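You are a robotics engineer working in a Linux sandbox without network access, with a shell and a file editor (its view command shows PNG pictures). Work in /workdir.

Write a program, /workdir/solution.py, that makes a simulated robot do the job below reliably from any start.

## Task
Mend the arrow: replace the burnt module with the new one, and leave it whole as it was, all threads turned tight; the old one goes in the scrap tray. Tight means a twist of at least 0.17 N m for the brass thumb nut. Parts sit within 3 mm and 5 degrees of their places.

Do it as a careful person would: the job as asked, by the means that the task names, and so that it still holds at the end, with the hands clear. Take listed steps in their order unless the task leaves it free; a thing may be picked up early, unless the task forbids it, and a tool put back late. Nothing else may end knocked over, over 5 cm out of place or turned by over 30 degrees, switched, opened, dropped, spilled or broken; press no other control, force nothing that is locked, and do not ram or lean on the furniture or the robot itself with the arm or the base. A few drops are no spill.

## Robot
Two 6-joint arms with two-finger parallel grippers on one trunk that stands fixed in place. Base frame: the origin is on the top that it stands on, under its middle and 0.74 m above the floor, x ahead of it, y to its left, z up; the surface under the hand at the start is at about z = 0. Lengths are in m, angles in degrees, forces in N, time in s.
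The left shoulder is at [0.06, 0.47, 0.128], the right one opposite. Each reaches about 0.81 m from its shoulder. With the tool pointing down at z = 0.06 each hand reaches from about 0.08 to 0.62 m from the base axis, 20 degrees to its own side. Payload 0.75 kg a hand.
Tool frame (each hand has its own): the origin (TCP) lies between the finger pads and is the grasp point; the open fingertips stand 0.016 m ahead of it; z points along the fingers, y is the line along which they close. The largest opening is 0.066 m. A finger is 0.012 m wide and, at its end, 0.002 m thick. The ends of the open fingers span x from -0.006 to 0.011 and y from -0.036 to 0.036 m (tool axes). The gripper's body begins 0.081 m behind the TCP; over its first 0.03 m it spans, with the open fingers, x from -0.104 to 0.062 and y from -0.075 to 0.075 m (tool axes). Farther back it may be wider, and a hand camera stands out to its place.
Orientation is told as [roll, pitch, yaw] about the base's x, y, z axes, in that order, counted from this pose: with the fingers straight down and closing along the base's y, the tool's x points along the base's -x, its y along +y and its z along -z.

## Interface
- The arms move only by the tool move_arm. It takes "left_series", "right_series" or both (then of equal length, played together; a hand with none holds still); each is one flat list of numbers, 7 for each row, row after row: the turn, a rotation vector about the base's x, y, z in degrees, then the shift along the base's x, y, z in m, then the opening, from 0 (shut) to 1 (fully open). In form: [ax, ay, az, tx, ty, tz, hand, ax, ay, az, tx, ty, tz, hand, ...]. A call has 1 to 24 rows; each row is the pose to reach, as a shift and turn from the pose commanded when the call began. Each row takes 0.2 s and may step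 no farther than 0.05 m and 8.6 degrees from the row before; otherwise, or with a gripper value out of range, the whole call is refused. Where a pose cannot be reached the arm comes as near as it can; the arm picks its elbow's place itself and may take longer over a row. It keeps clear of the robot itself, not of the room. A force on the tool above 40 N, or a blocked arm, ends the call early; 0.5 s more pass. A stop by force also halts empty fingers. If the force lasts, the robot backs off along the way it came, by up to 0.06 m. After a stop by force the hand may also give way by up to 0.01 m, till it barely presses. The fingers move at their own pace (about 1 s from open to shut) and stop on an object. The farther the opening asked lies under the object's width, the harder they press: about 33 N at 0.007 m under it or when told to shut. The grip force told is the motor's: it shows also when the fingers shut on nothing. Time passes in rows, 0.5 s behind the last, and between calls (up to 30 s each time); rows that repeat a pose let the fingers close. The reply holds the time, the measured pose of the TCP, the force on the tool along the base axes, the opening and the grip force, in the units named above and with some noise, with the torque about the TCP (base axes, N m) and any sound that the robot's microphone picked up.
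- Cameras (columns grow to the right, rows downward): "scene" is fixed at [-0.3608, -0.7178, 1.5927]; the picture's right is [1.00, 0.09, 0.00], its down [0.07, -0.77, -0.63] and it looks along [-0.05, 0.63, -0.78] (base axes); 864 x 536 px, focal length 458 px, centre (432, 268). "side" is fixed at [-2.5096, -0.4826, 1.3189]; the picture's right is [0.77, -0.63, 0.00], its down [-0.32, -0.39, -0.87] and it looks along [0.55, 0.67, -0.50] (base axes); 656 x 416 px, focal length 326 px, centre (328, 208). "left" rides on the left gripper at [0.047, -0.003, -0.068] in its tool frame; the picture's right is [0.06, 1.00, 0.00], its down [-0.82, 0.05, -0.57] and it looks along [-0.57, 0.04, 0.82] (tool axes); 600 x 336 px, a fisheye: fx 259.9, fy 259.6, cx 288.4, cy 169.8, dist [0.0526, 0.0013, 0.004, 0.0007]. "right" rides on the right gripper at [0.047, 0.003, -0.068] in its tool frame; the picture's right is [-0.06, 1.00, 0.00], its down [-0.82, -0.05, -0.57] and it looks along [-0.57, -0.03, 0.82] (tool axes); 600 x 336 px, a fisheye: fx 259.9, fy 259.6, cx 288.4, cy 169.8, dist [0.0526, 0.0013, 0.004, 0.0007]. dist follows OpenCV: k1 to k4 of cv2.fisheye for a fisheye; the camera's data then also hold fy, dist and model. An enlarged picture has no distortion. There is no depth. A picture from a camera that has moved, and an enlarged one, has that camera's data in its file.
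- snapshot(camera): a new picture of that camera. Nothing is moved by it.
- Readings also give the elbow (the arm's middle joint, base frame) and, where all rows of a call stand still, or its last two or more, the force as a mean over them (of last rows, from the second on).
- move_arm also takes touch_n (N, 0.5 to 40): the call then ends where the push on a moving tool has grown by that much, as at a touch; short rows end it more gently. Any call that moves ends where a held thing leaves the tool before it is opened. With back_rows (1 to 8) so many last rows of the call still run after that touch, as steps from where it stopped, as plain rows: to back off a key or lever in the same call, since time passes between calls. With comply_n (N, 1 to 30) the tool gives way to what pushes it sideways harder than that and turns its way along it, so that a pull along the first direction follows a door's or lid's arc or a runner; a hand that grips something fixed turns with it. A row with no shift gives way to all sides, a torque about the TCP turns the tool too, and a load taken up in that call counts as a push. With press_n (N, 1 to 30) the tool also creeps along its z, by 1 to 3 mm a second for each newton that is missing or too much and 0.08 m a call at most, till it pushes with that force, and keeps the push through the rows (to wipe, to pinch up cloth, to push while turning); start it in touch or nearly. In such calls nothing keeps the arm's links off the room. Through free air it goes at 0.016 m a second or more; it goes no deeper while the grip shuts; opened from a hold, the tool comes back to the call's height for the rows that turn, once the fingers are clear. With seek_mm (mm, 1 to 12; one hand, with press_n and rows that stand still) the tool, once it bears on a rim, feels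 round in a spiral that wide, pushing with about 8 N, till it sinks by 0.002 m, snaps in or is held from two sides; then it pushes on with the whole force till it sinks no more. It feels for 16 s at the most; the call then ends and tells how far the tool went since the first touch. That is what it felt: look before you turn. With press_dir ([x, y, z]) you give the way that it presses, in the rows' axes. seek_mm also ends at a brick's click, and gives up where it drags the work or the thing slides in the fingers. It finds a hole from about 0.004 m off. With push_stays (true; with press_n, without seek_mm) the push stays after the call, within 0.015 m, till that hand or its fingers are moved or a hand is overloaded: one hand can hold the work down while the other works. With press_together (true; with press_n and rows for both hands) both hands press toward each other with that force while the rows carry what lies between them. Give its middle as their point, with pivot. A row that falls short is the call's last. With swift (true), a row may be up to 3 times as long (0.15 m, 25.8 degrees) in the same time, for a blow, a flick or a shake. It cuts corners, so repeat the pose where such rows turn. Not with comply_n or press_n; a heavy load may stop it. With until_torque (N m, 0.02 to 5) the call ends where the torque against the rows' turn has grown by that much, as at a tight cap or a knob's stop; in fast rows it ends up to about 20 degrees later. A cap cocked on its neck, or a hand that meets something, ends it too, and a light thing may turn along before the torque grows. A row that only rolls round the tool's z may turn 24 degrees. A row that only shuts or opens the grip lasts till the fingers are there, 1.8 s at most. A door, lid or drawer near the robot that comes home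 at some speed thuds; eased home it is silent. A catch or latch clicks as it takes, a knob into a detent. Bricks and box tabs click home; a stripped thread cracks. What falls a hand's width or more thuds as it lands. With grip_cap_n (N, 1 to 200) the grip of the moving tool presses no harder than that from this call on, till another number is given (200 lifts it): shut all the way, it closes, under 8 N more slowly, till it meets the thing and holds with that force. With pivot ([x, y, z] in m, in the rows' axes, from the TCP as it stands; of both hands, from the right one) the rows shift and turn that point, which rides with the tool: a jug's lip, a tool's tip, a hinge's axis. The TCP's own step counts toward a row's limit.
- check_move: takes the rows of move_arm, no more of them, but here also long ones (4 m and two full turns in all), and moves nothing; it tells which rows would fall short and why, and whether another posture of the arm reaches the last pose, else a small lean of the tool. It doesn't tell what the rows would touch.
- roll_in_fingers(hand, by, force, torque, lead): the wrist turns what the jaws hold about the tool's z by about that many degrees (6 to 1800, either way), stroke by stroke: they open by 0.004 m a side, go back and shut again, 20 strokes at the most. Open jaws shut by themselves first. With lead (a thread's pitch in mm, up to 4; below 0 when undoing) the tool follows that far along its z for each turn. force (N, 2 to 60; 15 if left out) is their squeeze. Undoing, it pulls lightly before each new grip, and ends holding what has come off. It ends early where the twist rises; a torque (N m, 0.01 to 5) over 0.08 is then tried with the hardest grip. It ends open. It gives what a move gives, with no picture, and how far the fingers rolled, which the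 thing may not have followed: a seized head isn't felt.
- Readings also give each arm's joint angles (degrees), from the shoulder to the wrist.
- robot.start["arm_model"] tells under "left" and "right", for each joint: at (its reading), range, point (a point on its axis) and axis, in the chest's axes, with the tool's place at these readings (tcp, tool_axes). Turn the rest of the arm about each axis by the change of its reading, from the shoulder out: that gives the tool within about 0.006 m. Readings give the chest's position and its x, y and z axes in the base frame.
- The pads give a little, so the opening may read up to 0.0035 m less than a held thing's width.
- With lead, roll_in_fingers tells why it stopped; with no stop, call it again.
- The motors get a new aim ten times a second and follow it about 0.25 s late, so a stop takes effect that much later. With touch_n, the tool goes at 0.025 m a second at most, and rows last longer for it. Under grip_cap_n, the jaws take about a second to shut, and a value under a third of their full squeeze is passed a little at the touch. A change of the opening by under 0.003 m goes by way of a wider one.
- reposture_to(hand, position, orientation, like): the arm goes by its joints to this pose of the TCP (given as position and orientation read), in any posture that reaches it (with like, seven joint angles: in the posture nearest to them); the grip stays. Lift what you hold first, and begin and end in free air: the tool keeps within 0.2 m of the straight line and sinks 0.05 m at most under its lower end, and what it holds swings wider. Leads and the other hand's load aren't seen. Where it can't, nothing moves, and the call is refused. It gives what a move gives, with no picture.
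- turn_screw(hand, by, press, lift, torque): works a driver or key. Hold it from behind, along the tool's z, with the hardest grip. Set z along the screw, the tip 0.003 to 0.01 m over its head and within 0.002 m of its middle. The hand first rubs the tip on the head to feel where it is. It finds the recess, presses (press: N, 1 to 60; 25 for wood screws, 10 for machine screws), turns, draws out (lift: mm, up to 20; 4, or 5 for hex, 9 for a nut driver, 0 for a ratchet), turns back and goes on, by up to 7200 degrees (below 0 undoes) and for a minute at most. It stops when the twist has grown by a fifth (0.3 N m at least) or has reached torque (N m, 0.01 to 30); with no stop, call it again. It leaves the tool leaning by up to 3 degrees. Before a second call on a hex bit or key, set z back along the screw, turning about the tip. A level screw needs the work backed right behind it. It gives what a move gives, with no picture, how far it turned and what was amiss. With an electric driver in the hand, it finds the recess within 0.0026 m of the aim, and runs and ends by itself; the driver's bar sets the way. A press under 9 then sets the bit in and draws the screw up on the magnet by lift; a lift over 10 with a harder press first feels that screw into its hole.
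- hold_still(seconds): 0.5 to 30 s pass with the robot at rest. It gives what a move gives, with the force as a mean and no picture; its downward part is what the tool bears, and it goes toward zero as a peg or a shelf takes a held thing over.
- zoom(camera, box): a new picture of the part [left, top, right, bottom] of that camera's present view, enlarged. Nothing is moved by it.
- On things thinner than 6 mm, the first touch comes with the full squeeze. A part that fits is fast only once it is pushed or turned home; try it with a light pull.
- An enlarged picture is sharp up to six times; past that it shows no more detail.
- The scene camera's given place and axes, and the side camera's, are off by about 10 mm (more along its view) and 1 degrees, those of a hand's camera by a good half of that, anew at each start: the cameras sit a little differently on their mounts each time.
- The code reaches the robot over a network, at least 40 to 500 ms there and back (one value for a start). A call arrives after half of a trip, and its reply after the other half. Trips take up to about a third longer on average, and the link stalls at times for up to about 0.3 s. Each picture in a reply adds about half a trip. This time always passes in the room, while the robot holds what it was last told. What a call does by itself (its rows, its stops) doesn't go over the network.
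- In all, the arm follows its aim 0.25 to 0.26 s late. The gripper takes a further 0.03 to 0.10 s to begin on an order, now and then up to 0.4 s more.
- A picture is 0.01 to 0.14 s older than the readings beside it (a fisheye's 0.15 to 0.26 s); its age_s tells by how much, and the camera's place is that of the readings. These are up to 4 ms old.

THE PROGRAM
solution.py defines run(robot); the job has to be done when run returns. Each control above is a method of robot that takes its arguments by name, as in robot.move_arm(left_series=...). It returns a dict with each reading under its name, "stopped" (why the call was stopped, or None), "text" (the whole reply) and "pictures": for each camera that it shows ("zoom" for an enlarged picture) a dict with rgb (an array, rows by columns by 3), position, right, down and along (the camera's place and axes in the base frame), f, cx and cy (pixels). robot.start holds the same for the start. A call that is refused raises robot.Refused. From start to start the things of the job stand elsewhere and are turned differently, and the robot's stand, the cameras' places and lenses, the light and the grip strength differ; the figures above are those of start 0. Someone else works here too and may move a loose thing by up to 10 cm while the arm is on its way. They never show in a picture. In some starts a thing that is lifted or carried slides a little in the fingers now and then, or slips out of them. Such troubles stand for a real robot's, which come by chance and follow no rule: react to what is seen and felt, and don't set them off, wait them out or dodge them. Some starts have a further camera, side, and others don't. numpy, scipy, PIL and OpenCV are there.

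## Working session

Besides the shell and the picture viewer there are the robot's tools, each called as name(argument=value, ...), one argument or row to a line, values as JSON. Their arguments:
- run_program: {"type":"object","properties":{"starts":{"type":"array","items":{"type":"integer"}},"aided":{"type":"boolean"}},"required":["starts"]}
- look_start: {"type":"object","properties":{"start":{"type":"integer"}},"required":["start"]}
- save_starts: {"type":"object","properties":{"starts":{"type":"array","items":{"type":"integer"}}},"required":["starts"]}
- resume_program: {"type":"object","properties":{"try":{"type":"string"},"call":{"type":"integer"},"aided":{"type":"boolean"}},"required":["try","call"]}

Start 0 reads:
clock: 0.0
left_position: [0.2825, 0.4297, 0.3377]
left_orientation: [0.2, 0.9, 0.0]
left_wrist_force: [0.9, 0.0, -0.1]
left_wrist_torque: [-0.03, -0.04, 0.01]
left_opening: 0.0659
left_finger_force: 0.1
left_joint angles: [10.4, -20.7, 0.0, 89.6, -0.1, 112.0, 10.3]
left_elbow: [0.0098, 0.4789, 0.43]
right_position: [0.2858, 0.0117, 0.2081]
right_orientation: [-1.2, 0.6, 0.7]
right_wrist_force: [0.8, -0.6, 0.3]
right_wrist_torque: [0.0, 0.01, -0.03]
right_opening: 0.0659
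right_finger_force: 0.1
right_joint angles: [64.8, 48.4, 0.0, 16.9, 0.1, 116.1, 64.2]
right_elbow: [0.172, -0.2311, 0.282]
chest position: [-0.0001, -0.0002, 0.1278]
chest axes: [[1.0, 0.0004, 0.0], [-0.0004, 1.0, 0.0], [0.0, 0.0, 1.0]]
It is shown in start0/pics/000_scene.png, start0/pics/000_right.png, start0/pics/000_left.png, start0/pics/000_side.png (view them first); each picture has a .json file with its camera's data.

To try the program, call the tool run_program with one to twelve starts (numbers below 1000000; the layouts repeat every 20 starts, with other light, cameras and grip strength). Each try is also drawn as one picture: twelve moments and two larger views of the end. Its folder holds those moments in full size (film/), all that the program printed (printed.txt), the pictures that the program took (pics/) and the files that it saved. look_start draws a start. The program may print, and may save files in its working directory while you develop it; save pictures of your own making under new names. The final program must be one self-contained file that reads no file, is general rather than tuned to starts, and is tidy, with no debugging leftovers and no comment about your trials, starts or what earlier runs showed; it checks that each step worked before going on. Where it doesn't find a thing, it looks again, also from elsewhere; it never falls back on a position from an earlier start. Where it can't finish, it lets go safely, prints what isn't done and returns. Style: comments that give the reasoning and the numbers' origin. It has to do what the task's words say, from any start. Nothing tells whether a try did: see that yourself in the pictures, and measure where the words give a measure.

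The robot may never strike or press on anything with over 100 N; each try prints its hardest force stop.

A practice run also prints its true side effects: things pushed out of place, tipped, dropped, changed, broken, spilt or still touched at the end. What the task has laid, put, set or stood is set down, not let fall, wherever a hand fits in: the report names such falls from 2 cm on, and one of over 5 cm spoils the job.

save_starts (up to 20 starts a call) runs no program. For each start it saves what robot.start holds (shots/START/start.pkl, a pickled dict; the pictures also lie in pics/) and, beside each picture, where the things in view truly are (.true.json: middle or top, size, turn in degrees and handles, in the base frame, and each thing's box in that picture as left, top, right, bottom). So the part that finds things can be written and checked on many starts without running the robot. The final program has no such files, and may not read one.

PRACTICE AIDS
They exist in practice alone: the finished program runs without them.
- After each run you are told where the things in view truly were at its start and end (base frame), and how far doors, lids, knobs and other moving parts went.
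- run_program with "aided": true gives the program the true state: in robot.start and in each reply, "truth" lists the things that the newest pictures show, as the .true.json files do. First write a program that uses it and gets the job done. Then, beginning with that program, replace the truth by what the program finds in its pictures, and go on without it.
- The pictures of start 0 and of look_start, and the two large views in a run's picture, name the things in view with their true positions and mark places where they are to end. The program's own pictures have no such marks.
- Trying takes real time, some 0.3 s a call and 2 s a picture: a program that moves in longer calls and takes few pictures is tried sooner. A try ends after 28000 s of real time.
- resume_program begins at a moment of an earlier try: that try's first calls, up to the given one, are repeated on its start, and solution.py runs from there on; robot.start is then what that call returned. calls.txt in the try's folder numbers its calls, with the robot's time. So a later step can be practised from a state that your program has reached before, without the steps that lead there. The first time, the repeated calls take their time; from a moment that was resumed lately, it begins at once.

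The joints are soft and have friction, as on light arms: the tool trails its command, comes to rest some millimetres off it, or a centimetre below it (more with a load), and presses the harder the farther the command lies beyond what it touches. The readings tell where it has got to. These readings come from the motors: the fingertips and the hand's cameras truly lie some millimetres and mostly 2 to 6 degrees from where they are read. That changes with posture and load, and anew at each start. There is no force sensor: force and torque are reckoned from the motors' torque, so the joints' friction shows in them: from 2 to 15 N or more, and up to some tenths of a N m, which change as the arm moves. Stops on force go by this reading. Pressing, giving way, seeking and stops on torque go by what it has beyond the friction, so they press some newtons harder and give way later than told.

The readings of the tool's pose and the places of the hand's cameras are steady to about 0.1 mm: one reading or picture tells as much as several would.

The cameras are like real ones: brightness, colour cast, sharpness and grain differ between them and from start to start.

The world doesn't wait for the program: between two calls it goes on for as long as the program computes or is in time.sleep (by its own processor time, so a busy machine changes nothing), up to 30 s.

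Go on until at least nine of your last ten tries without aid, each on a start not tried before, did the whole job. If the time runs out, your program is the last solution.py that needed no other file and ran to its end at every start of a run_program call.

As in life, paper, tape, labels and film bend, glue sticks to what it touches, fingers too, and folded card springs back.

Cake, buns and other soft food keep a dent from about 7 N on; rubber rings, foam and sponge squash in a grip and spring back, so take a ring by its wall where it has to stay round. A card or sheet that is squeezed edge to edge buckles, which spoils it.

```bash
cd /workdir; ls -laR . | head -50; for f in start0/pics/*.json; do echo $f; cat $f; echo; done; nproc; free -g; python3 -V
```

```text
.:
total 16
drwxr-xr-x  4 agent agent 4096 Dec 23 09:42 .
drwxr-xr-x 22 root  root  4096 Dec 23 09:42 ..
drwxr-xr-x  2 agent agent 4096 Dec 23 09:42 pics
drwxr-xr-x  3 agent agent 4096 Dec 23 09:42 start0

./pics:
total 8
drwxr-xr-x 2 agent agent 4096 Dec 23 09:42 .
drwxr-xr-x 4 agent agent 4096 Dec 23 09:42 ..

./start0:
total 12
drwxr-xr-x 3 agent agent 4096 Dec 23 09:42 .
drwxr-xr-x 4 agent agent 4096 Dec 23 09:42 ..
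drwxr-xr-x 2 agent agent 4096 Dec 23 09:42 pics

./start0/pics:
total 1592
drwxr-xr-x 2 agent agent   4096 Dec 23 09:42 .
drwxr-xr-x 3 agent agent   4096 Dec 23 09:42 ..
-rw-r--r-- 1 agent agent    272 Jan  1  1970 000_left.json
-rw-r--r-- 1 agent agent 279259 Jan  1  1970 000_left.png
-rw-r--r-- 1 agent agent    272 Jan  1  1970 000_right.json
-rw-r--r-- 1 agent agent 245392 Jan  1  1970 000_right.png
-rw-r--r-- 1 agent agent    199 Jan  1  1970 000_scene.json
-rw-r--r-- 1 agent agent 654781 Jan  1  1970 000_scene.png
-rw-r--r-- 1 agent agent    198 Jan  1  1970 000_side.json
-rw-r--r-- 1 agent agent 420790 Jan  1  1970 000_side.png
start0/pics/000_left.json
{"position": [0.2366, 0.4261, 0.4067], "right": [-0.0592, 0.9982, 0.0039], "down": [0.8262, 0.0467, 0.5615], "along": [0.5604, 0.0365, -0.8275], "f": 259.9, "cx": 288.4, "cy": 169.8, "fy": 259.6, "dist": [0.0526, 0.0013, 0.004, 0.0007], "model": "fisheye", "age_s": 0.206}
start0/pics/000_right.json
{"position": [0.2393, 0.0153, 0.2761], "right": [0.0479, 0.9986, -0.0229], "down": [0.8237, -0.0265, 0.5664], "along": [0.565, -0.0459, -0.8238], "f": 259.9, "cx": 288.4, "cy": 169.8, "fy": 259.6, "dist": [0.0526, 0.0013, 0.004, 0.0007], "model": "fisheye", "age_s": 0.19}
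start0/pics/000_scene.json
{"position": [-0.3608, -0.7178, 1.5927], "right": [0.9963, 0.0862, 0.0], "down": [0.0668, -0.7724, -0.6316], "along": [-0.0544, 0.6292, -0.7753], "f": 457.6, "cx": 432.0, "cy": 268.0, "age_s": 0.125}
start0/pics/000_side.json
{"position": [-2.5096, -0.4826, 1.3189], "right": [0.773, -0.6344, 0.0], "down": [-0.3173, -0.3867, -0.8659], "along": [0.5493, 0.6694, -0.5002], "f": 326.2, "cx": 328.0, "cy": 208.0, "age_s": 0.13}
2
               total        used        free      shared  buff/cache   available
Mem:               3           0           3           0           0           3
Swap:              0           0           0
Python 3.13.15
```

View /workdir/start0/pics/000_scene.png

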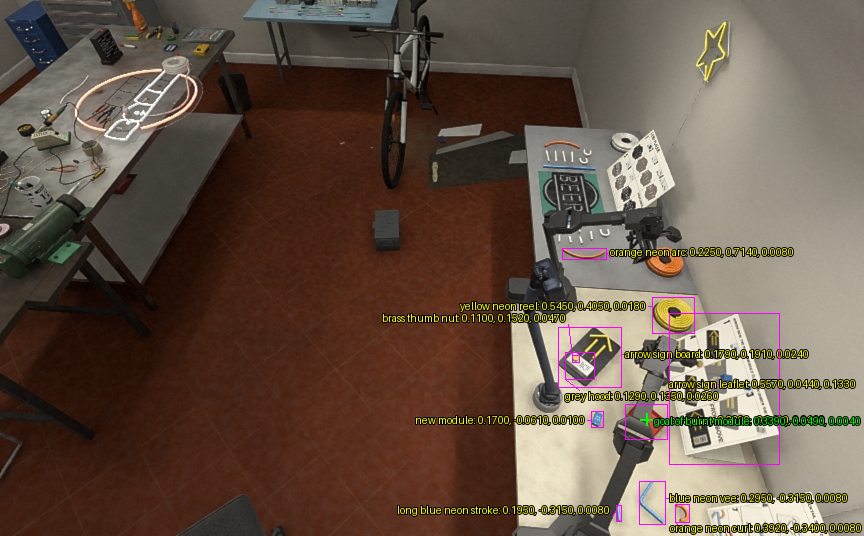

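View /workdir/start0/pics/000_right.png

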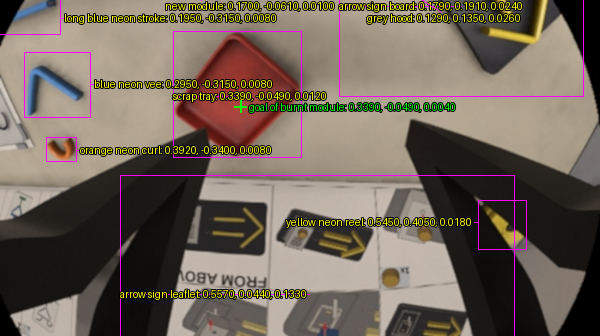

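View /workdir/start0/pics/000_left.png

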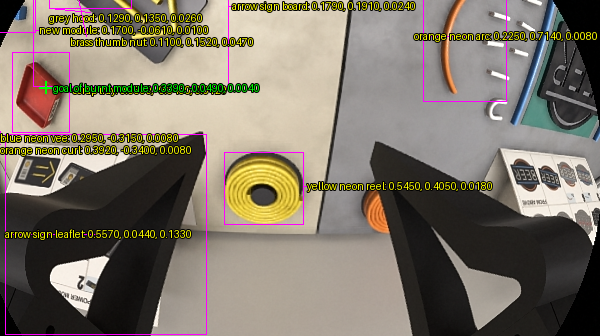

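View /workdir/start0/pics/000_side.png

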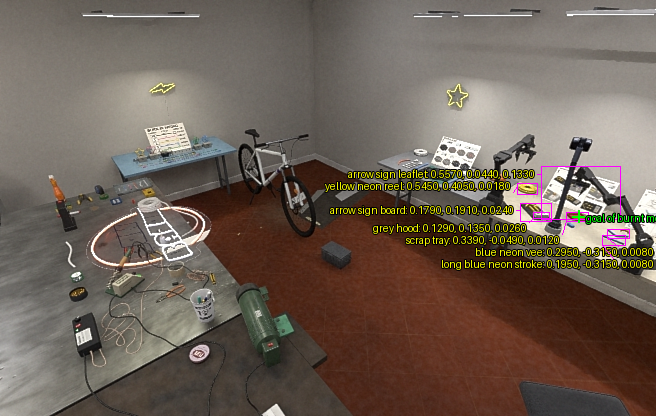

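save_starts(
  starts=[0,1,2,3,4,5,6,7,8,9,10,11,12,13,14,15,16,17,18,19],
)

```text
shots/0: start.pkl, pics/000_scene.true.json, pics/000_right.true.json, pics/000_left.true.json, pics/000_side.true.json
shots/1: start.pkl, pics/000_scene.true.json, pics/000_right.true.json, pics/000_left.true.json, pics/000_side.true.json
shots/2: start.pkl, pics/000_scene.true.json, pics/000_right.true.json, pics/000_left.true.json, pics/000_side.true.json
shots/3: start.pkl, pics/000_scene.true.json, pics/000_right.true.json, pics/000_left.true.json, pics/000_side.true.json
shots/4: start.pkl, pics/000_scene.true.json, pics/000_right.true.json, pics/000_left.true.json, pics/000_side.true.json
shots/5: start.pkl, pics/000_scene.true.json, pics/000_right.true.json, pics/000_left.true.json, pics/000_side.true.json
shots/6: start.pkl, pics/000_scene.true.json, pics/000_right.true.json, pics/000_left.true.json, pics/000_side.true.json
shots/7: start.pkl, pics/000_scene.true.json, pics/000_right.true.json, pics/000_left.true.json, pics/000_side.true.json
shots/8: start.pkl, pics/000_scene.true.json, pics/000_right.true.json, pics/000_left.true.json, pics/000_side.true.json
shots/9: start.pkl, pics/000_scene.true.json, pics/000_right.true.json, pics/000_left.true.json, pics/000_side.true.json
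shots/10: start.pkl, pics/000_scene.true.json, pics/000_right.true.json, pics/000_left.true.json, pics/000_side.true.json
shots/11: start.pkl, pics/000_scene.true.json, pics/000_right.true.json, pics/000_left.true.json, pics/000_side.true.json
shots/12: start.pkl, pics/000_scene.true.json, pics/000_right.true.json, pics/000_left.true.json, pics/000_side.true.json
shots/13: start.pkl, pics/000_scene.true.json, pics/000_right.true.json, pics/000_left.true.json, pics/000_side.true.json
shots/14: start.pkl, pics/000_scene.true.json, pics/000_right.true.json, pics/000_left.true.json, pics/000_side.true.json
shots/15: start.pkl, pics/000_scene.true.json, pics/000_right.true.json, pics/000_left.true.json, pics/000_side.true.json
shots/16: start.pkl, pics/000_scene.true.json, pics/000_right.true.json, pics/000_left.true.json, pics/000_side.true.json
shots/17: start.pkl, pics/000_scene.true.json, pics/000_right.true.json, pics/000_left.true.json, pics/000_side.true.json
shots/18: start.pkl, pics/000_scene.true.json, pics/000_right.true.json, pics/000_left.true.json, pics/000_side.true.json
shots/19: start.pkl, pics/000_scene.true.json, pics/000_right.true.json, pics/000_left.true.json, pics/000_side.true.json
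```

```bash
cd /workdir; ls -R shots/0; cat shots/0/pics/000_scene.true.json; echo; python3 -c "
import pickle
s=pickle.load(open('shots/0/start.pkl','rb'))
for k,v in s.items():
    if k=='pictures':
        for c,p in v.items(): print(c,{a:(b.shape if a=='rgb' else b) for a,b in p.items()})
    else: print(k,':',v)
"
```

```text
shots/0:
pics
start.pkl

shots/0/pics:
000_left.json
000_left.png
000_left.true.json
000_right.json
000_right.png
000_right.true.json
000_scene.json
000_scene.png
000_scene.true.json
000_side.json
000_side.png
000_side.true.json
{"time_s": 0.0, "things": [{"name": "arrow sign board", "centre": [0.179, 0.191, 0.024], "size": [0.24, 0.132, 0.047], "yaw": -132.0, "tilt": 0, "foot_top_z": [0.0, 0.047], "box": [558, 327, 621, 387]}, {"name": "grey hood", "centre": [0.129, 0.135, 0.026], "size": [0.048, 0.092, 0.028], "yaw": -132.0, "tilt": 0, "foot_top_z": [0.012, 0.04], "box": [565, 352, 594, 379]}, {"name": "new module", "centre": [0.17, -0.061, 0.01], "size": [0.024, 0.046, 0.019], "yaw": 155.0, "tilt": 0, "foot_top_z": [0.0, 0.019], "box": [591, 411, 603, 427]}, {"name": "brass thumb nut", "centre": [0.11, 0.152, 0.047], "size": [0.025, 0.025, 0.014], "yaw": -132.0, "tilt": 0, "foot_top_z": [0.04, 0.054], "box": [572, 355, 579, 362]}, {"name": "scrap tray", "top": [0.339, -0.049, 0.004], "size": [0.104, 0.084], "yaw": 135.0}, {"name": "scrap tray", "centre": [0.339, -0.049, 0.012], "size": [0.11, 0.09, 0.024], "yaw": 135.0, "tilt": 0, "foot_top_z": [0.0, 0.024], "box": [625, 404, 667, 439]}, {"name": "arrow sign leaflet", "centre": [0.557, 0.044, 0.133], "size": [0.42, 0.193, 0.265], "yaw": -93.0, "tilt": 0, "foot_top_z": [0.0, 0.265], "box": [669, 313, 779, 464]}, {"name": "blue neon vee", "centre": [0.295, -0.315, 0.008], "size": [0.122, 0.06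, 0.016], "yaw": -86.0, "tilt": 0, "foot_top_z": [0.0, 0.016], "box": [639, 481, 665, 524]}, {"name": "long blue neon stroke", "centre": [0.195, -0.315, 0.008], "size": [0.124, 0.008, 0.016], "yaw": -93.0, "tilt": 0, "foot_top_z": [0.0, 0.016], "box": [616, 505, 621, 521]}, {"name": "yellow neon reel", "centre": [0.545, 0.405, 0.018], "size": [0.156, 0.156, 0.036], "yaw": -138.0, "tilt": 0, "foot_top_z": [0.0, 0.036], "box": [652, 297, 694, 333]}, {"name": "orange neon curl", "centre": [0.392, -0.34, 0.008], "size": [0.05, 0.035, 0.016], "yaw": -98.0, "tilt": 0, "foot_top_z": [0.0, 0.016], "box": [675, 504, 689, 522]}, {"name": "orange neon arc", "centre": [0.225, 0.714, 0.008], "size": [0.199, 0.051, 0.016], "yaw": -180.0, "tilt": 0, "foot_top_z": [0.0, 0.016], "box": [562, 248, 606, 259]}]}
stopped : None
text : clock: 0.0
left_position: [0.2825, 0.4297, 0.3377]
left_orientation: [0.2, 0.9, 0.0]
left_wrist_force: [0.9, 0.0, -0.1]
left_wrist_torque: [-0.03, -0.04, 0.01]
left_opening: 0.0659
left_finger_force: 0.1
left_joint angles: [10.4, -20.7, 0.0, 89.6, -0.1, 112.0, 10.3]
left_elbow: [0.0098, 0.4789, 0.43]
right_position: [0.2858, 0.0117, 0.2081]
right_orientation: [-1.2, 0.6, 0.7]
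right_wrist_force: [0.8, -0.6, 0.3]
right_wrist_torque: [0.0, 0.01, -0.03]
right_opening: 0.0659
right_finger_force: 0.1
right_joint angles: [64.8, 48.4, 0.0, 16.9, 0.1, 116.1, 64.2]
right_elbow: [0.172, -0.2311, 0.282]
chest position: [-0.0001, -0.0002, 0.1278]
chest axes: [[1.0, 0.0004, 0.0], [-0.0004, 1.0, 0.0], [0.0, 0.0, 1.0]]
clock : 0.0
left_position : [0.2825, 0.4297, 0.3377]
left_orientation : [0.2, 0.9, 0.0]
left_wrist_force : [0.9, 0.0, -0.1]
left_wrist_torque : [-0.03, -0.04, 0.01]
left_opening : 0.0659
left_finger_force : 0.1
left_joint angles : [10.4, -20.7, 0.0, 89.6, -0.1, 112.0, 10.3]
left_elbow : [0.0098, 0.4789, 0.43]
right_position : [0.2858, 0.0117, 0.2081]
right_orientation : [-1.2, 0.6, 0.7]
right_wrist_force : [0.8, -0.6, 0.3]
right_wrist_torque : [0.0, 0.01, -0.03]
right_opening : 0.0659
right_finger_force : 0.1
right_joint angles : [64.8, 48.4, 0.0, 16.9, 0.1, 116.1, 64.2]
right_elbow : [0.172, -0.2311, 0.282]
chest position : [-0.0001, -0.0002, 0.1278]
chest axes : [[1.0, 0.0004, 0.0], [-0.0004, 1.0, 0.0], [0.0, 0.0, 1.0]]
scene {'position': array([-0.3608, -0.7178,  1.5927]), 'right': array([0.9963, 0.0862, 0.    ]), 'down': array([ 0.0668, -0.7724, -0.6316]), 'along': array([-0.0544,  0.6292, -0.7753]), 'f': 457.6, 'cx': 432.0, 'cy': 268.0, 'age_s': 0.125, 'rgb': (536, 864, 3)}
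right {'position': array([0.2393, 0.0153, 0.2761]), 'right': array([ 0.0479,  0.9986, -0.0229]), 'down': array([ 0.8237, -0.0265,  0.5664]), 'along': array([ 0.565 , -0.0459, -0.8238]), 'f': 259.9, 'cx': 288.4, 'cy': 169.8, 'fy': 259.6, 'dist': array([0.0526, 0.0013, 0.004 , 0.0007]), 'model': 'fisheye', 'age_s': 0.19, 'rgb': (336, 600, 3)}
left {'position': array([0.2366, 0.4261, 0.4067]), 'right': array([-0.0592,  0.9982,  0.0039]), 'down': array([0.8262, 0.0467, 0.5615]), 'along': array([ 0.5604,  0.0365, -0.8275]), 'f': 259.9, 'cx': 288.4, 'cy': 169.8, 'fy': 259.6, 'dist': array([0.0526, 0.0013, 0.004 , 0.0007]), 'model': 'fisheye', 'age_s': 0.206, 'rgb': (336, 600, 3)}
side {'position': array([-2.5096, -0.4826,  1.3189]), 'right': array([ 0.773 , -0.6344,  0.    ]), 'down': array([-0.3173, -0.3867, -0.8659]), 'along': array([ 0.5493,  0.6694, -0.5002]), 'f': 326.2, 'cx': 328.0, 'cy': 208.0, 'age_s': 0.13, 'rgb': (416, 656, 3)}
arm_model : {'left': {'at': [10.4, -20.67, 0.0, 89.64, -0.07, 112.04, 10.3], 'range': [[-175.0, 175.0], [-104.0, 70.0], [0.0, 0.0], [2.0, 178.0], [-175.0, 175.0], [-105.0, 126.0], [-175.0, 175.0]], 'point': [[0.06, 0.47, -0.048], [0.06, 0.47, 0.0], [0.06, 0.47, 0.0], [0.0106, 0.4791, 0.3017], [0.1943, 0.4454, 0.3735], [0.2861, 0.4285, 0.4094], [0.2843, 0.429, 0.3047]], 'axis': [[0.0, 0.0, -1.0], [0.1805, 0.9836, 0.0], [0.0, 0.0, 0.0], [0.1805, 0.9836, 0.0], [-0.918, 0.1684, -0.3589], [0.18, 0.9837, 0.0011], [0.0171, -0.0043, 0.9998]], 'slides': [False, False, False, False, False, False, False], 'tcp': [0.2827, 0.4294, 0.2097], 'tool_axes': [[-0.9999, 0.0003, 0.0163], [0.0004, 1.0, 0.0043], [-0.0163, 0.0043, -0.9999]]}, 'right': {'at': [64.84, 48.45, 0.0, 16.86, 0.12, 116.06, 64.16], 'range': [[-175.0, 175.0], [-104.0, 70.0], [0.0, 0.0], [2.0,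 178.0], [-175.0, 175.0], [-105.0, 126.0], [-175.0, 175.0]], 'point': [[0.06, -0.47, -0.048], [0.06, -0.47, 0.0], [0.06, -0.47, 0.0], [0.1723, -0.231, 0.1545], [0.2495, -0.0666, 0.238], [0.2882, 0.0157, 0.2798], [0.2869, 0.0135, 0.175]], 'axis': [[0.0, 0.0, 1.0], [-0.9051, 0.4252, 0.0], [0.0, 0.0, 0.0], [-0.9051, 0.4252, 0.0], [0.3863, 0.8224, 0.4177], [-0.9055, 0.4244, 0.0019], [-0.0118, -0.0208, -0.9997]], 'slides': [False, False, False, False, False, False, False], 'tcp': [0.2859, 0.0115, 0.0801], 'tool_axes': [[-0.9999, -0.0118, 0.0113], [-0.012, 0.9997, -0.0207], [-0.011, -0.0208, -0.9997]]}}
```

```bash
cd /workdir; python3 -c "
import json,glob,pickle
for s in range(20):
    T={}
    for f in glob.glob(f'shots/{s}/pics/*.true.json'):
        for t in json.load(open(f))['things']:
            if 'centre' in t: T[t['name']]=t
    st=pickle.load(open(f'shots/{s}/start.pkl','rb'))
    print(s, list(st['pictures']), st['left_position'], st['right_position'], st['chest position'], st['arm_model']['left']['point'][1], st['pictures']['scene']['position'])
    for n,t in T.items():
        print('    ',n,t['centre'],t['size'],t['yaw'])
" | head -330
```

```text
0 ['scene', 'right', 'left', 'side'] [0.2825, 0.4297, 0.3377] [0.2858, 0.0117, 0.2081] [-0.0001, -0.0002, 0.1278] [0.06, 0.47, 0.0] [-0.3608 -0.7178  1.5927]
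     arrow sign board [0.179, 0.191, 0.024] [0.24, 0.132, 0.047] -132.0
     grey hood [0.129, 0.135, 0.026] [0.048, 0.092, 0.028] -132.0
     new module [0.17, -0.061, 0.01] [0.024, 0.046, 0.019] 155.0
     brass thumb nut [0.11, 0.152, 0.047] [0.025, 0.025, 0.014] -132.0
     scrap tray [0.339, -0.049, 0.012] [0.11, 0.09, 0.024] 135.0
     arrow sign leaflet [0.557, 0.044, 0.133] [0.42, 0.193, 0.265] -93.0
     blue neon vee [0.295, -0.315, 0.008] [0.122, 0.06, 0.016] -86.0
     long blue neon stroke [0.195, -0.315, 0.008] [0.124, 0.008, 0.016] -93.0
     yellow neon reel [0.545, 0.405, 0.018] [0.156, 0.156, 0.036] -138.0
     orange neon curl [0.392, -0.34, 0.008] [0.05, 0.035, 0.016] -98.0
     orange neon arc [0.225, 0.714, 0.008] [0.199, 0.051, 0.016] -180.0
1 ['scene', 'right', 'left', 'side'] [0.3164, 0.1584, 0.2825] [0.2727, -0.0903, 0.2104] [-0.0001, -0.0001, 0.1279] [0.06, 0.47, 0.0] [-1.732  -0.8978  1.4542]
     arrow sign board [0.234, 0.134, 0.024] [0.24, 0.132, 0.047] -128.0
     grey hood [0.188, 0.075, 0.026] [0.048, 0.092, 0.028] -128.0
     new module [0.175, -0.145, 0.01] [0.024, 0.046, 0.019] -141.0
     brass thumb nut [0.168, 0.09, 0.047] [0.025, 0.025, 0.014] -128.0
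     scrap tray [0.345, -0.115, 0.012] [0.11, 0.09, 0.024] -90.0
     arrow sign leaflet [0.517, 0.038, 0.133] [0.42, 0.193, 0.265] -89.0
     blue neon vee [0.294, -0.315, 0.008] [0.122, 0.06, 0.016] -86.0
     long blue neon stroke [0.195, -0.315, 0.008] [0.124, 0.008, 0.016] -93.0
     orange neon curl [0.391, -0.34, 0.008] [0.05, 0.035, 0.016] -98.0
     yellow neon reel [0.545, 0.405, 0.018] [0.156, 0.156, 0.036] -138.0
2 ['scene', 'right', 'left', 'side'] [0.2828, 0.2142, 0.2843] [0.3352, -0.1052, 0.2105] [-0.0001, -0.0002, 0.1278] [0.06, 0.47, 0.0] [-2.5649  2.9297  1.2451]
     arrow sign board [0.275, 0.147, 0.024] [0.24, 0.132, 0.047] -102.0
     grey hood [0.259, 0.074, 0.026] [0.048, 0.092, 0.028] -102.0
     new module [0.257, -0.024, 0.01] [0.024, 0.046, 0.019] -171.0
     brass thumb nut [0.235, 0.079, 0.047] [0.025, 0.025, 0.014] -102.0
     scrap tray [0.345, -0.115, 0.012] [0.11, 0.09, 0.024] -90.0
     arrow sign leaflet [0.538, 0.051, 0.133] [0.42, 0.193, 0.265] -96.0
     blue neon vee [0.295, -0.315, 0.008] [0.122, 0.06, 0.016] -86.0
     orange neon curl [0.392, -0.34, 0.008] [0.05, 0.035, 0.016] -98.0
     long blue neon stroke [0.195, -0.315, 0.008] [0.124, 0.008, 0.016] -93.0
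     yellow neon reel [0.545, 0.405, 0.018] [0.156, 0.156, 0.036] -138.0
3 ['scene', 'right', 'left', 'side'] [0.2932, 0.1991, 0.285] [0.3267, -0.1306, 0.2102] [-0.0, -0.0, 0.1279] [0.06, 0.47, 0.0] [-2.0598 -0.9774  1.1311]
     arrow sign board [0.318, 0.133, 0.024] [0.24, 0.132, 0.047] -135.0
     grey hood [0.266, 0.079, 0.026] [0.048, 0.092, 0.028] -135.0
     new module [0.174, -0.166, 0.01] [0.024, 0.046, 0.019] -113.0
     brass thumb nut [0.248, 0.097, 0.047] [0.025, 0.025, 0.014] -135.0
     scrap tray [0.345, -0.115, 0.012] [0.11, 0.09, 0.024] -90.0
     blue neon vee [0.294, -0.315, 0.008] [0.122, 0.06, 0.016] -86.0
     orange neon curl [0.391, -0.34, 0.008] [0.05, 0.035, 0.016] -98.0
     arrow sign leaflet [0.567, 0.018, 0.133] [0.42, 0.193, 0.265] -91.0
     long blue neon stroke [0.195, -0.315, 0.008] [0.124, 0.008, 0.016] -93.0
     yellow neon reel [0.545, 0.405, 0.018] [0.156, 0.156, 0.036] -138.0
4 ['scene', 'right', 'left', 'side'] [0.3756, 0.2923, 0.2507] [0.344, -0.0692, 0.2088] [0.0, 0.0, 0.1279] [0.06, 0.47, 0.0] [-1.4807 -0.9352  1.4957]
     arrow sign board [0.189, 0.158, 0.024] [0.24, 0.132, 0.047] -87.0
     grey hood [0.193, 0.083, 0.026] [0.048, 0.092, 0.028] -87.0
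     new module [0.2, -0.138, 0.01] [0.024, 0.046, 0.019] -10.0
     brass thumb nut [0.168, 0.082, 0.047] [0.025, 0.025, 0.014] -87.0
     scrap tray [0.302, -0.1, 0.012] [0.11, 0.09, 0.024] 24.0
     arrow sign leaflet [0.579, 0.041, 0.133] [0.42, 0.193, 0.265] -83.0
     blue neon vee [0.345, -0.265, 0.008] [0.122, 0.06, 0.016] -86.0
     long blue neon stroke [0.245, -0.265, 0.008] [0.124, 0.008, 0.016] -93.0
     orange neon curl [0.442, -0.29, 0.008] [0.05, 0.035, 0.016] -98.0
     yellow neon reel [0.595, 0.455, 0.018] [0.156, 0.156, 0.036] -138.0
5 ['scene', 'right', 'left', 'side'] [0.4045, 0.4033, 0.2624] [0.3508, -0.0303, 0.2088] [0.0, 0.0, 0.128] [0.06, 0.47, 0.0] [-3.0311 -0.8666  0.6674]
     arrow sign board [0.232, 0.179, 0.024] [0.24, 0.132, 0.047] -107.0
     grey hood [0.21, 0.107, 0.026] [0.048, 0.092, 0.028] -107.0
     new module [0.264, 0.004, 0.01] [0.024, 0.046, 0.019] -93.0
     brass thumb nut [0.186, 0.114, 0.047] [0.025, 0.025, 0.014] -107.0
     scrap tray [0.301, -0.12, 0.012] [0.11, 0.09, 0.024] 154.0
     arrow sign leaflet [0.558, 0.015, 0.133] [0.42, 0.193, 0.265] -92.0
     yellow neon reel [0.545, 0.405, 0.018] [0.156, 0.156, 0.036] -138.0
     blue neon vee [0.294, -0.315, 0.008] [0.122, 0.06, 0.016] -86.0
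     orange neon curl [0.391, -0.34, 0.008] [0.05, 0.035, 0.016] -98.0
     long blue neon stroke [0.195, -0.315, 0.008] [0.124, 0.008, 0.016] -93.0
     orange neon reel [0.575, 0.69, 0.018] [0.156, 0.156, 0.036] -138.0
     orange neon arc [0.225, 0.714, 0.008] [0.199, 0.051, 0.016] 180.0
6 ['scene', 'right', 'left', 'side'] [0.3249, 0.1383, 0.2649] [0.3336, -0.1099, 0.2098] [-0.0, -0.0, 0.128] [0.06, 0.47, 0.0] [-1.3437  3.2789  1.4747]
     arrow sign board [0.358, 0.123, 0.024] [0.24, 0.132, 0.047] -82.0
     grey hood [0.369, 0.048, 0.026] [0.048, 0.092, 0.028] -82.0
     new module [0.284, -0.113, 0.01] [0.024, 0.046, 0.019] 69.0
     brass thumb nut [0.344, 0.045, 0.047] [0.025, 0.025, 0.014] -82.0
     scrap tray [0.395, -0.115, 0.012] [0.11, 0.09, 0.024] -90.0
     blue neon vee [0.345, -0.315, 0.008] [0.122, 0.06, 0.016] -86.0
     long blue neon stroke [0.245, -0.315, 0.008] [0.124, 0.008, 0.016] -93.0
     arrow sign leaflet [0.59, 0.039, 0.133] [0.42, 0.193, 0.265] -93.0
     orange neon curl [0.442, -0.34, 0.008] [0.05, 0.035, 0.016] -98.0
     yellow neon reel [0.595, 0.405, 0.018] [0.156, 0.156, 0.036] -138.0
7 ['scene', 'right', 'left', 'side'] [0.3604, 0.211, 0.2111] [0.3393, -0.089, 0.2096] [-0.0002, 0.0001, 0.1279] [0.06, 0.47, 0.0] [-0.36   -0.9285  1.4088]
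     arrow sign board [0.219, 0.109, 0.024] [0.24, 0.132, 0.047] -87.0
     grey hood [0.224, 0.034, 0.026] [0.048, 0.092, 0.028] -87.0
     new module [0.241, -0.153, 0.01] [0.024, 0.046, 0.019] -173.0
     brass thumb nut [0.199, 0.033, 0.047] [0.025, 0.025, 0.014] -87.0
     scrap tray [0.399, 0.165, 0.012] [0.11, 0.09, 0.024] 128.0
     blue neon vee [0.345, -0.315, 0.008] [0.122, 0.06, 0.016] -86.0
     arrow sign leaflet [0.611, 0.031, 0.133] [0.42, 0.193, 0.265] -93.0
     long blue neon stroke [0.245, -0.315, 0.008] [0.124, 0.008, 0.016] -93.0
     orange neon curl [0.442, -0.34, 0.008] [0.05, 0.035, 0.016] -98.0
     yellow neon reel [0.595, 0.405, 0.018] [0.156, 0.156, 0.036] -138.0
8 ['scene', 'right', 'left', 'side'] [0.4005, 0.2453, 0.2107] [0.3234, -0.1386, 0.2103] [0.0002, 0.0, 0.1281] [0.06, 0.47, 0.0] [-1.7957 -0.9878  1.3193]
     arrow sign board [0.216, 0.065, 0.024] [0.24, 0.132, 0.047] -38.0
     grey hood [0.274, 0.018, 0.026] [0.048, 0.092, 0.028] -38.0
     new module [0.411, 0.089, 0.01] [0.024, 0.046, 0.019] 62.0
     brass thumb nut [0.259, -0.001, 0.047] [0.025, 0.025, 0.014] -38.0
     scrap tray [0.308, -0.151, 0.012] [0.11, 0.09, 0.024] -79.0
     blue neon vee [0.344, -0.315, 0.008] [0.122, 0.06, 0.016] -86.0
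     long blue neon stroke [0.245, -0.315, 0.008] [0.124, 0.008, 0.016] -93.0
     arrow sign leaflet [0.579, 0.008, 0.133] [0.42, 0.193, 0.265] -83.0
     yellow neon reel [0.595, 0.405, 0.018] [0.156, 0.156, 0.036] -138.0
     marked clear plate [0.32, -0.53, 0.005] [0.2, 0.21, 0.004] -90.0
9 ['scene', 'right', 'left', 'side'] [0.3111, 0.1674, 0.233] [0.3342, -0.1114, 0.2429] [0.0001, -0.0001, 0.1281] [0.06, 0.47, 0.0] [-2.6006  2.664   0.7014]
     arrow sign board [0.188, 0.09, 0.024] [0.24, 0.132, 0.047] -84.0
     grey hood [0.196, 0.015, 0.026] [0.048, 0.092, 0.028] -84.0
     new module [0.286, -0.115, 0.01] [0.024, 0.046, 0.019] -53.0
     brass thumb nut [0.171, 0.012, 0.047] [0.025, 0.025, 0.014] -84.0
     scrap tray [0.395, -0.065, 0.012] [0.11, 0.09, 0.024] -90.0
     blue neon vee [0.344, -0.265, 0.008] [0.122, 0.06, 0.016] -86.0
     arrow sign leaflet [0.557, 0.114, 0.133] [0.42, 0.193, 0.265] -88.0
     long blue neon stroke [0.245, -0.265, 0.008] [0.124, 0.008, 0.016] -93.0
     orange neon curl [0.441, -0.29, 0.008] [0.05, 0.035, 0.016] -98.0
     marked clear plate [0.32, -0.48, 0.005] [0.2, 0.21, 0.004] -90.0
10 ['scene', 'right', 'left', 'side'] [0.3695, 0.194, 0.2108] [0.3381, -0.096, 0.2097] [0.0, -0.0, 0.1281] [0.06, 0.47, 0.0] [-1.6817 -0.8523  1.5821]
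     arrow sign board [0.176, 0.138, 0.024] [0.24, 0.132, 0.047] -68.0
     grey hood [0.204, 0.068, 0.026] [0.048, 0.092, 0.028] -68.0
     new module [0.152, -0.118, 0.01] [0.024, 0.046, 0.019] -10.0
     brass thumb nut [0.181, 0.059, 0.047] [0.025, 0.025, 0.014] -68.0
     scrap tray [0.295, -0.137, 0.012] [0.11, 0.09, 0.024] 99.0
     arrow sign leaflet [0.554, 0.008, 0.133] [0.42, 0.193, 0.265] -93.0
     blue neon vee [0.295, -0.315, 0.008] [0.122, 0.06, 0.016] -86.0
     orange neon curl [0.392, -0.34, 0.008] [0.05, 0.035, 0.016] -98.0
     long blue neon stroke [0.195, -0.315, 0.008] [0.124, 0.008, 0.016] -93.0
     yellow neon reel [0.545, 0.405, 0.018] [0.156, 0.156, 0.036] -138.0
11 ['scene', 'right', 'left', 'side'] [0.3277, 0.131, 0.25] [0.3399, -0.0899, 0.2092] [0.0002, 0.0, 0.1279] [0.06, 0.47, 0.0] [-2.0705 -0.7114  1.5717]
     arrow sign board [0.313, 0.122, 0.024] [0.24, 0.132, 0.047] -88.0
     grey hood [0.315, 0.047, 0.026] [0.048, 0.092, 0.028] -88.0
     new module [0.39, -0.087, 0.01] [0.024, 0.046, 0.019] -34.0
     brass thumb nut [0.29, 0.046, 0.047] [0.025, 0.025, 0.014] -88.0
     scrap tray [0.221, -0.164, 0.012] [0.11, 0.09, 0.024] 69.0
     arrow sign leaflet [0.547, 0.015, 0.133] [0.42, 0.193, 0.265] -87.0
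     blue neon vee [0.295, -0.315, 0.008] [0.122, 0.06, 0.016] -86.0
     orange neon curl [0.392, -0.34, 0.008] [0.05, 0.035, 0.016] -98.0
     long blue neon stroke [0.195, -0.315, 0.008] [0.124, 0.008, 0.016] -93.0
     yellow neon reel [0.545, 0.405, 0.018] [0.156, 0.156, 0.036] -138.0
12 ['scene', 'right', 'left', 'side'] [0.3311, 0.1217, 0.2106] [0.3285, -0.1263, 0.2105] [-0.0001, -0.0002, 0.1279] [0.06, 0.47, 0.0] [-1.5184  3.2118  1.5989]
     arrow sign board [0.192, 0.084, 0.024] [0.24, 0.132, 0.047] -54.0
     grey hood [0.236, 0.023, 0.026] [0.048, 0.092, 0.028] -54.0
     new module [0.297, -0.16, 0.01] [0.024, 0.046, 0.019] -135.0
     brass thumb nut [0.216, 0.008, 0.047] [0.025, 0.025, 0.014] -54.0
     scrap tray [0.395, -0.065, 0.012] [0.11, 0.09, 0.024] -90.0
     blue neon vee [0.344, -0.265, 0.008] [0.122, 0.06, 0.016] -86.0
     long blue neon stroke [0.245, -0.265, 0.008] [0.124, 0.008, 0.016] -93.0
     arrow sign leaflet [0.574, 0.088, 0.133] [0.42, 0.193, 0.265] -87.0
     orange neon curl [0.441, -0.29, 0.008] [0.05, 0.035, 0.016] -98.0
     marked clear plate [0.32, -0.48, 0.005] [0.2, 0.21, 0.004] -90.0
13 ['scene', 'right', 'left', 'side'] [0.2975, 0.1926, 0.2853] [0.328, -0.1279, 0.2469] [0.0001, -0.0002, 0.128] [0.06, 0.47, 0.0] [-2.3094  2.7773  1.0106]
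     arrow sign board [0.178, 0.097, 0.024] [0.24, 0.132, 0.047] -83.0
     grey hood [0.187, 0.022, 0.026] [0.048, 0.092, 0.028] -83.0
     new module [0.212, -0.09, 0.01] [0.024, 0.046, 0.019] -100.0
     brass thumb nut [0.162, 0.019, 0.047] [0.025, 0.025, 0.014] -83.0
     scrap tray [0.369, -0.019, 0.012] [0.11, 0.09, 0.024] -95.0
     blue neon vee [0.294, -0.315, 0.008] [0.122, 0.06, 0.016] -86.0
     arrow sign leaflet [0.543, 0.034, 0.133] [0.42, 0.193, 0.265] -93.0
     orange neon curl [0.391, -0.34, 0.008] [0.05, 0.035, 0.016] -98.0
     long blue neon stroke [0.195, -0.315, 0.008] [0.124, 0.008, 0.016] -93.0
     yellow neon reel [0.545, 0.405, 0.018] [0.156, 0.156, 0.036] -138.0
14 ['scene', 'right', 'left', 'side'] [0.4422, 0.3532, 0.2104] [0.3353, -0.1072, 0.2431] [-0.0, -0.0002, 0.1279] [0.06, 0.47, 0.0] [-1.2298 -1.0628  1.3743]
     arrow sign board [0.333, 0.153, 0.024] [0.24, 0.132, 0.047] -86.0
     grey hood [0.338, 0.078, 0.026] [0.048, 0.092, 0.028] -86.0
     new module [0.23, -0.021, 0.01] [0.024, 0.046, 0.019] -80.0
     brass thumb nut [0.313, 0.076, 0.047] [0.025, 0.025, 0.014] -86.0
     yellow neon reel [0.545, 0.405, 0.018] [0.156, 0.156, 0.036] -138.0
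     scrap tray [0.301, -0.122, 0.012] [0.11, 0.09, 0.024] 118.0
     arrow sign leaflet [0.538, 0.044, 0.133] [0.42, 0.193, 0.265] -86.0
     blue neon vee [0.294, -0.315, 0.008] [0.122, 0.06, 0.016] -86.0
     orange neon curl [0.391, -0.34, 0.008] [0.05, 0.035, 0.016] -98.0
     long blue neon stroke [0.195, -0.315, 0.008] [0.124, 0.008, 0.016] -93.0
     orange neon reel [0.575, 0.69, 0.018] [0.156, 0.156, 0.036] -138.0
15 ['scene', 'right', 'left', 'side'] [0.3309, 0.1253, 0.2593] [0.3655, -0.201, 0.2113] [0.0, -0.0001, 0.128] [0.06, 0.47, 0.0] [-1.7796 -0.87    1.5307]
     arrow sign board [0.153, 0.023, 0.024] [0.24, 0.132, 0.047] -92.0
     grey hood [0.151, -0.052, 0.026] [0.048, 0.092, 0.028] -92.0
     new module [0.369, 0.169, 0.01] [0.024, 0.046, 0.019] -3.0
     brass thumb nut [0.126, -0.052, 0.047] [0.025, 0.025, 0.014] -92.0
     scrap tray [0.345, -0.115, 0.012] [0.11, 0.09, 0.024] -90.0
     blue neon vee [0.294, -0.315, 0.008] [0.122, 0.06, 0.016] -86.0
     orange neon curl [0.391, -0.34, 0.008] [0.05, 0.035, 0.016] -98.0
     arrow sign leaflet [0.539, -0.041, 0.133] [0.42, 0.193, 0.265] -89.0
     long blue neon stroke [0.195, -0.315, 0.008] [0.124, 0.008, 0.016] -93.0
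     marked clear plate [0.27, -0.53, 0.005] [0.2, 0.21, 0.004] -90.0
     cocktail sign leaflet [0.569, -0.53, 0.133] [0.42, 0.193, 0.265] -90.0
     yellow neon reel [0.545, 0.405, 0.018] [0.156, 0.156, 0.036] -138.0
16 ['scene', 'right', 'left', 'side'] [0.3488, 0.2302, 0.2117] [0.3482, -0.0422, 0.2091] [0.0001, -0.0, 0.1279] [0.06, 0.47, 0.0] [ 0.5191 -0.7378  0.6431]
     arrow sign board [0.227, 0.157, 0.024] [0.24, 0.132, 0.047] -63.0
     grey hood [0.261, 0.09, 0.026] [0.048, 0.092, 0.028] -63.0
     new module [0.163, -0.119, 0.01] [0.024, 0.046, 0.019] 80.0
     brass thumb nut [0.239, 0.079, 0.047] [0.025, 0.025, 0.014] -63.0
     scrap tray [0.276, -0.152, 0.012] [0.11, 0.09, 0.024] 82.0
     arrow sign leaflet [0.571, -0.008, 0.133] [0.42, 0.193, 0.265] -90.0
     yellow neon reel [0.545, 0.405, 0.018] [0.156, 0.156, 0.036] -138.0
     blue neon vee [0.294, -0.315, 0.008] [0.122, 0.06, 0.016] -86.0
     orange neon curl [0.391, -0.34, 0.008] [0.05, 0.035, 0.016] -98.0
     long blue neon stroke [0.195, -0.315, 0.008] [0.124, 0.008, 0.016] -93.0
17 ['scene', 'right', 'left', 'side'] [0.3049, 0.1797, 0.2506] [0.3404, -0.0877, 0.2097] [-0.0001, -0.0001, 0.1279] [0.06, 0.47, 0.0] [-1.3672  3.3458  1.4568]
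     arrow sign board [0.382, 0.149, 0.024] [0.24, 0.132, 0.047] -61.0
     grey hood [0.418, 0.083, 0.026] [0.048, 0.092, 0.028] -61.0
     new module [0.162, 0.103, 0.01] [0.024, 0.046, 0.019] 90.0
     brass thumb nut [0.396, 0.071, 0.047] [0.025, 0.025, 0.014] -61.0
     scrap tray [0.278, -0.088, 0.012] [0.11, 0.09, 0.024] 125.0
     blue neon vee [0.345, -0.265, 0.008] [0.122, 0.06, 0.016] -86.0
     long blue neon stroke [0.245, -0.265, 0.008] [0.124, 0.008, 0.016] -93.0
     orange neon curl [0.442, -0.29, 0.008] [0.05, 0.035, 0.016] -98.0
     arrow sign leaflet [0.62, 0.114, 0.133] [0.42, 0.193, 0.265] -91.0
     marked clear plate [0.32, -0.48, 0.005] [0.2, 0.21, 0.004] -90.0
18 ['scene', 'right', 'left', 'side'] [0.3212, 0.4566, 0.2645] [0.2865, 0.005, 0.2087] [-0.0001, 0.0001, 0.128] [0.06, 0.47, 0.0] [-2.0313  3.392   1.164 ]
     arrow sign board [0.131, 0.207, 0.024] [0.24, 0.132, 0.047] -89.0
     grey hood [0.133, 0.132, 0.026] [0.048, 0.092, 0.028] -89.0
     new module [0.309, 0.011, 0.01] [0.024, 0.046, 0.019] -135.0
     brass thumb nut [0.108, 0.132, 0.047] [0.025, 0.025, 0.014] -89.0
     scrap tray [0.347, 0.204, 0.012] [0.11, 0.09, 0.024] 118.0
     blue neon vee [0.294, -0.215, 0.008] [0.122, 0.06, 0.016] -86.0
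     arrow sign leaflet [0.556, 0.103, 0.133] [0.42, 0.193, 0.265] -94.0
     long blue neon stroke [0.195, -0.215, 0.008] [0.124, 0.008, 0.016] -93.0
     orange neon curl [0.391, -0.24, 0.008] [0.05, 0.035, 0.016] -98.0
     yellow neon reel [0.545, 0.505, 0.018] [0.156, 0.156, 0.036] -138.0
     orange neon arc [0.225, 0.814, 0.008] [0.199, 0.051, 0.016] 180.0
19 ['scene', 'right', 'left', 'side'] [0.3207, 0.1495, 0.2594] [0.3416, -0.0836, 0.2099] [-0.0001, -0.0, 0.128] [0.06, 0.47, 0.0] [-0.1531 -0.7865  1.3944]
     arrow sign board [0.192, 0.071, 0.024] [0.24, 0.132, 0.047] -106.0
     grey hood [0.171, -0.001, 0.026] [0.048, 0.092, 0.028] -106.0
     new module [0.337, 0.062, 0.01] [0.024, 0.046, 0.019] 46.0
     brass thumb nut [0.147, 0.006, 0.047] [0.025, 0.025, 0.014] -106.0
     scrap tray [0.395, -0.065, 0.012] [0.11, 0.09, 0.024] -90.0
     blue neon vee [0.344, -0.265, 0.008] [0.122, 0.06, 0.016] -86.0
     long blue neon stroke [0.245, -0.265, 0.008] [0.124, 0.008, 0.016] -93.0
     orange neon curl [0.441, -0.29, 0.008] [0.05, 0.035, 0.016] -98.0
     arrow sign leaflet [0.586, 0.083, 0.133] [0.42, 0.193, 0.265] -83.0
     marked clear plate [0.32, -0.48, 0.005] [0.2, 0.21, 0.004] -90.0
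```

```bash
cd /workdir; python3 -c "
from PIL import Image
ims=[Image.open(f'shots/{s}/pics/000_scene.png').resize((432,268)) for s in range(20)]
W=Image.new('RGB',(432*4,268*5))
for i,m in enumerate(ims): W.paste(m,(432*(i%4),268*(i//4)))
W.save('pics/all_scene.png')
"
```

```text
(no output)
```

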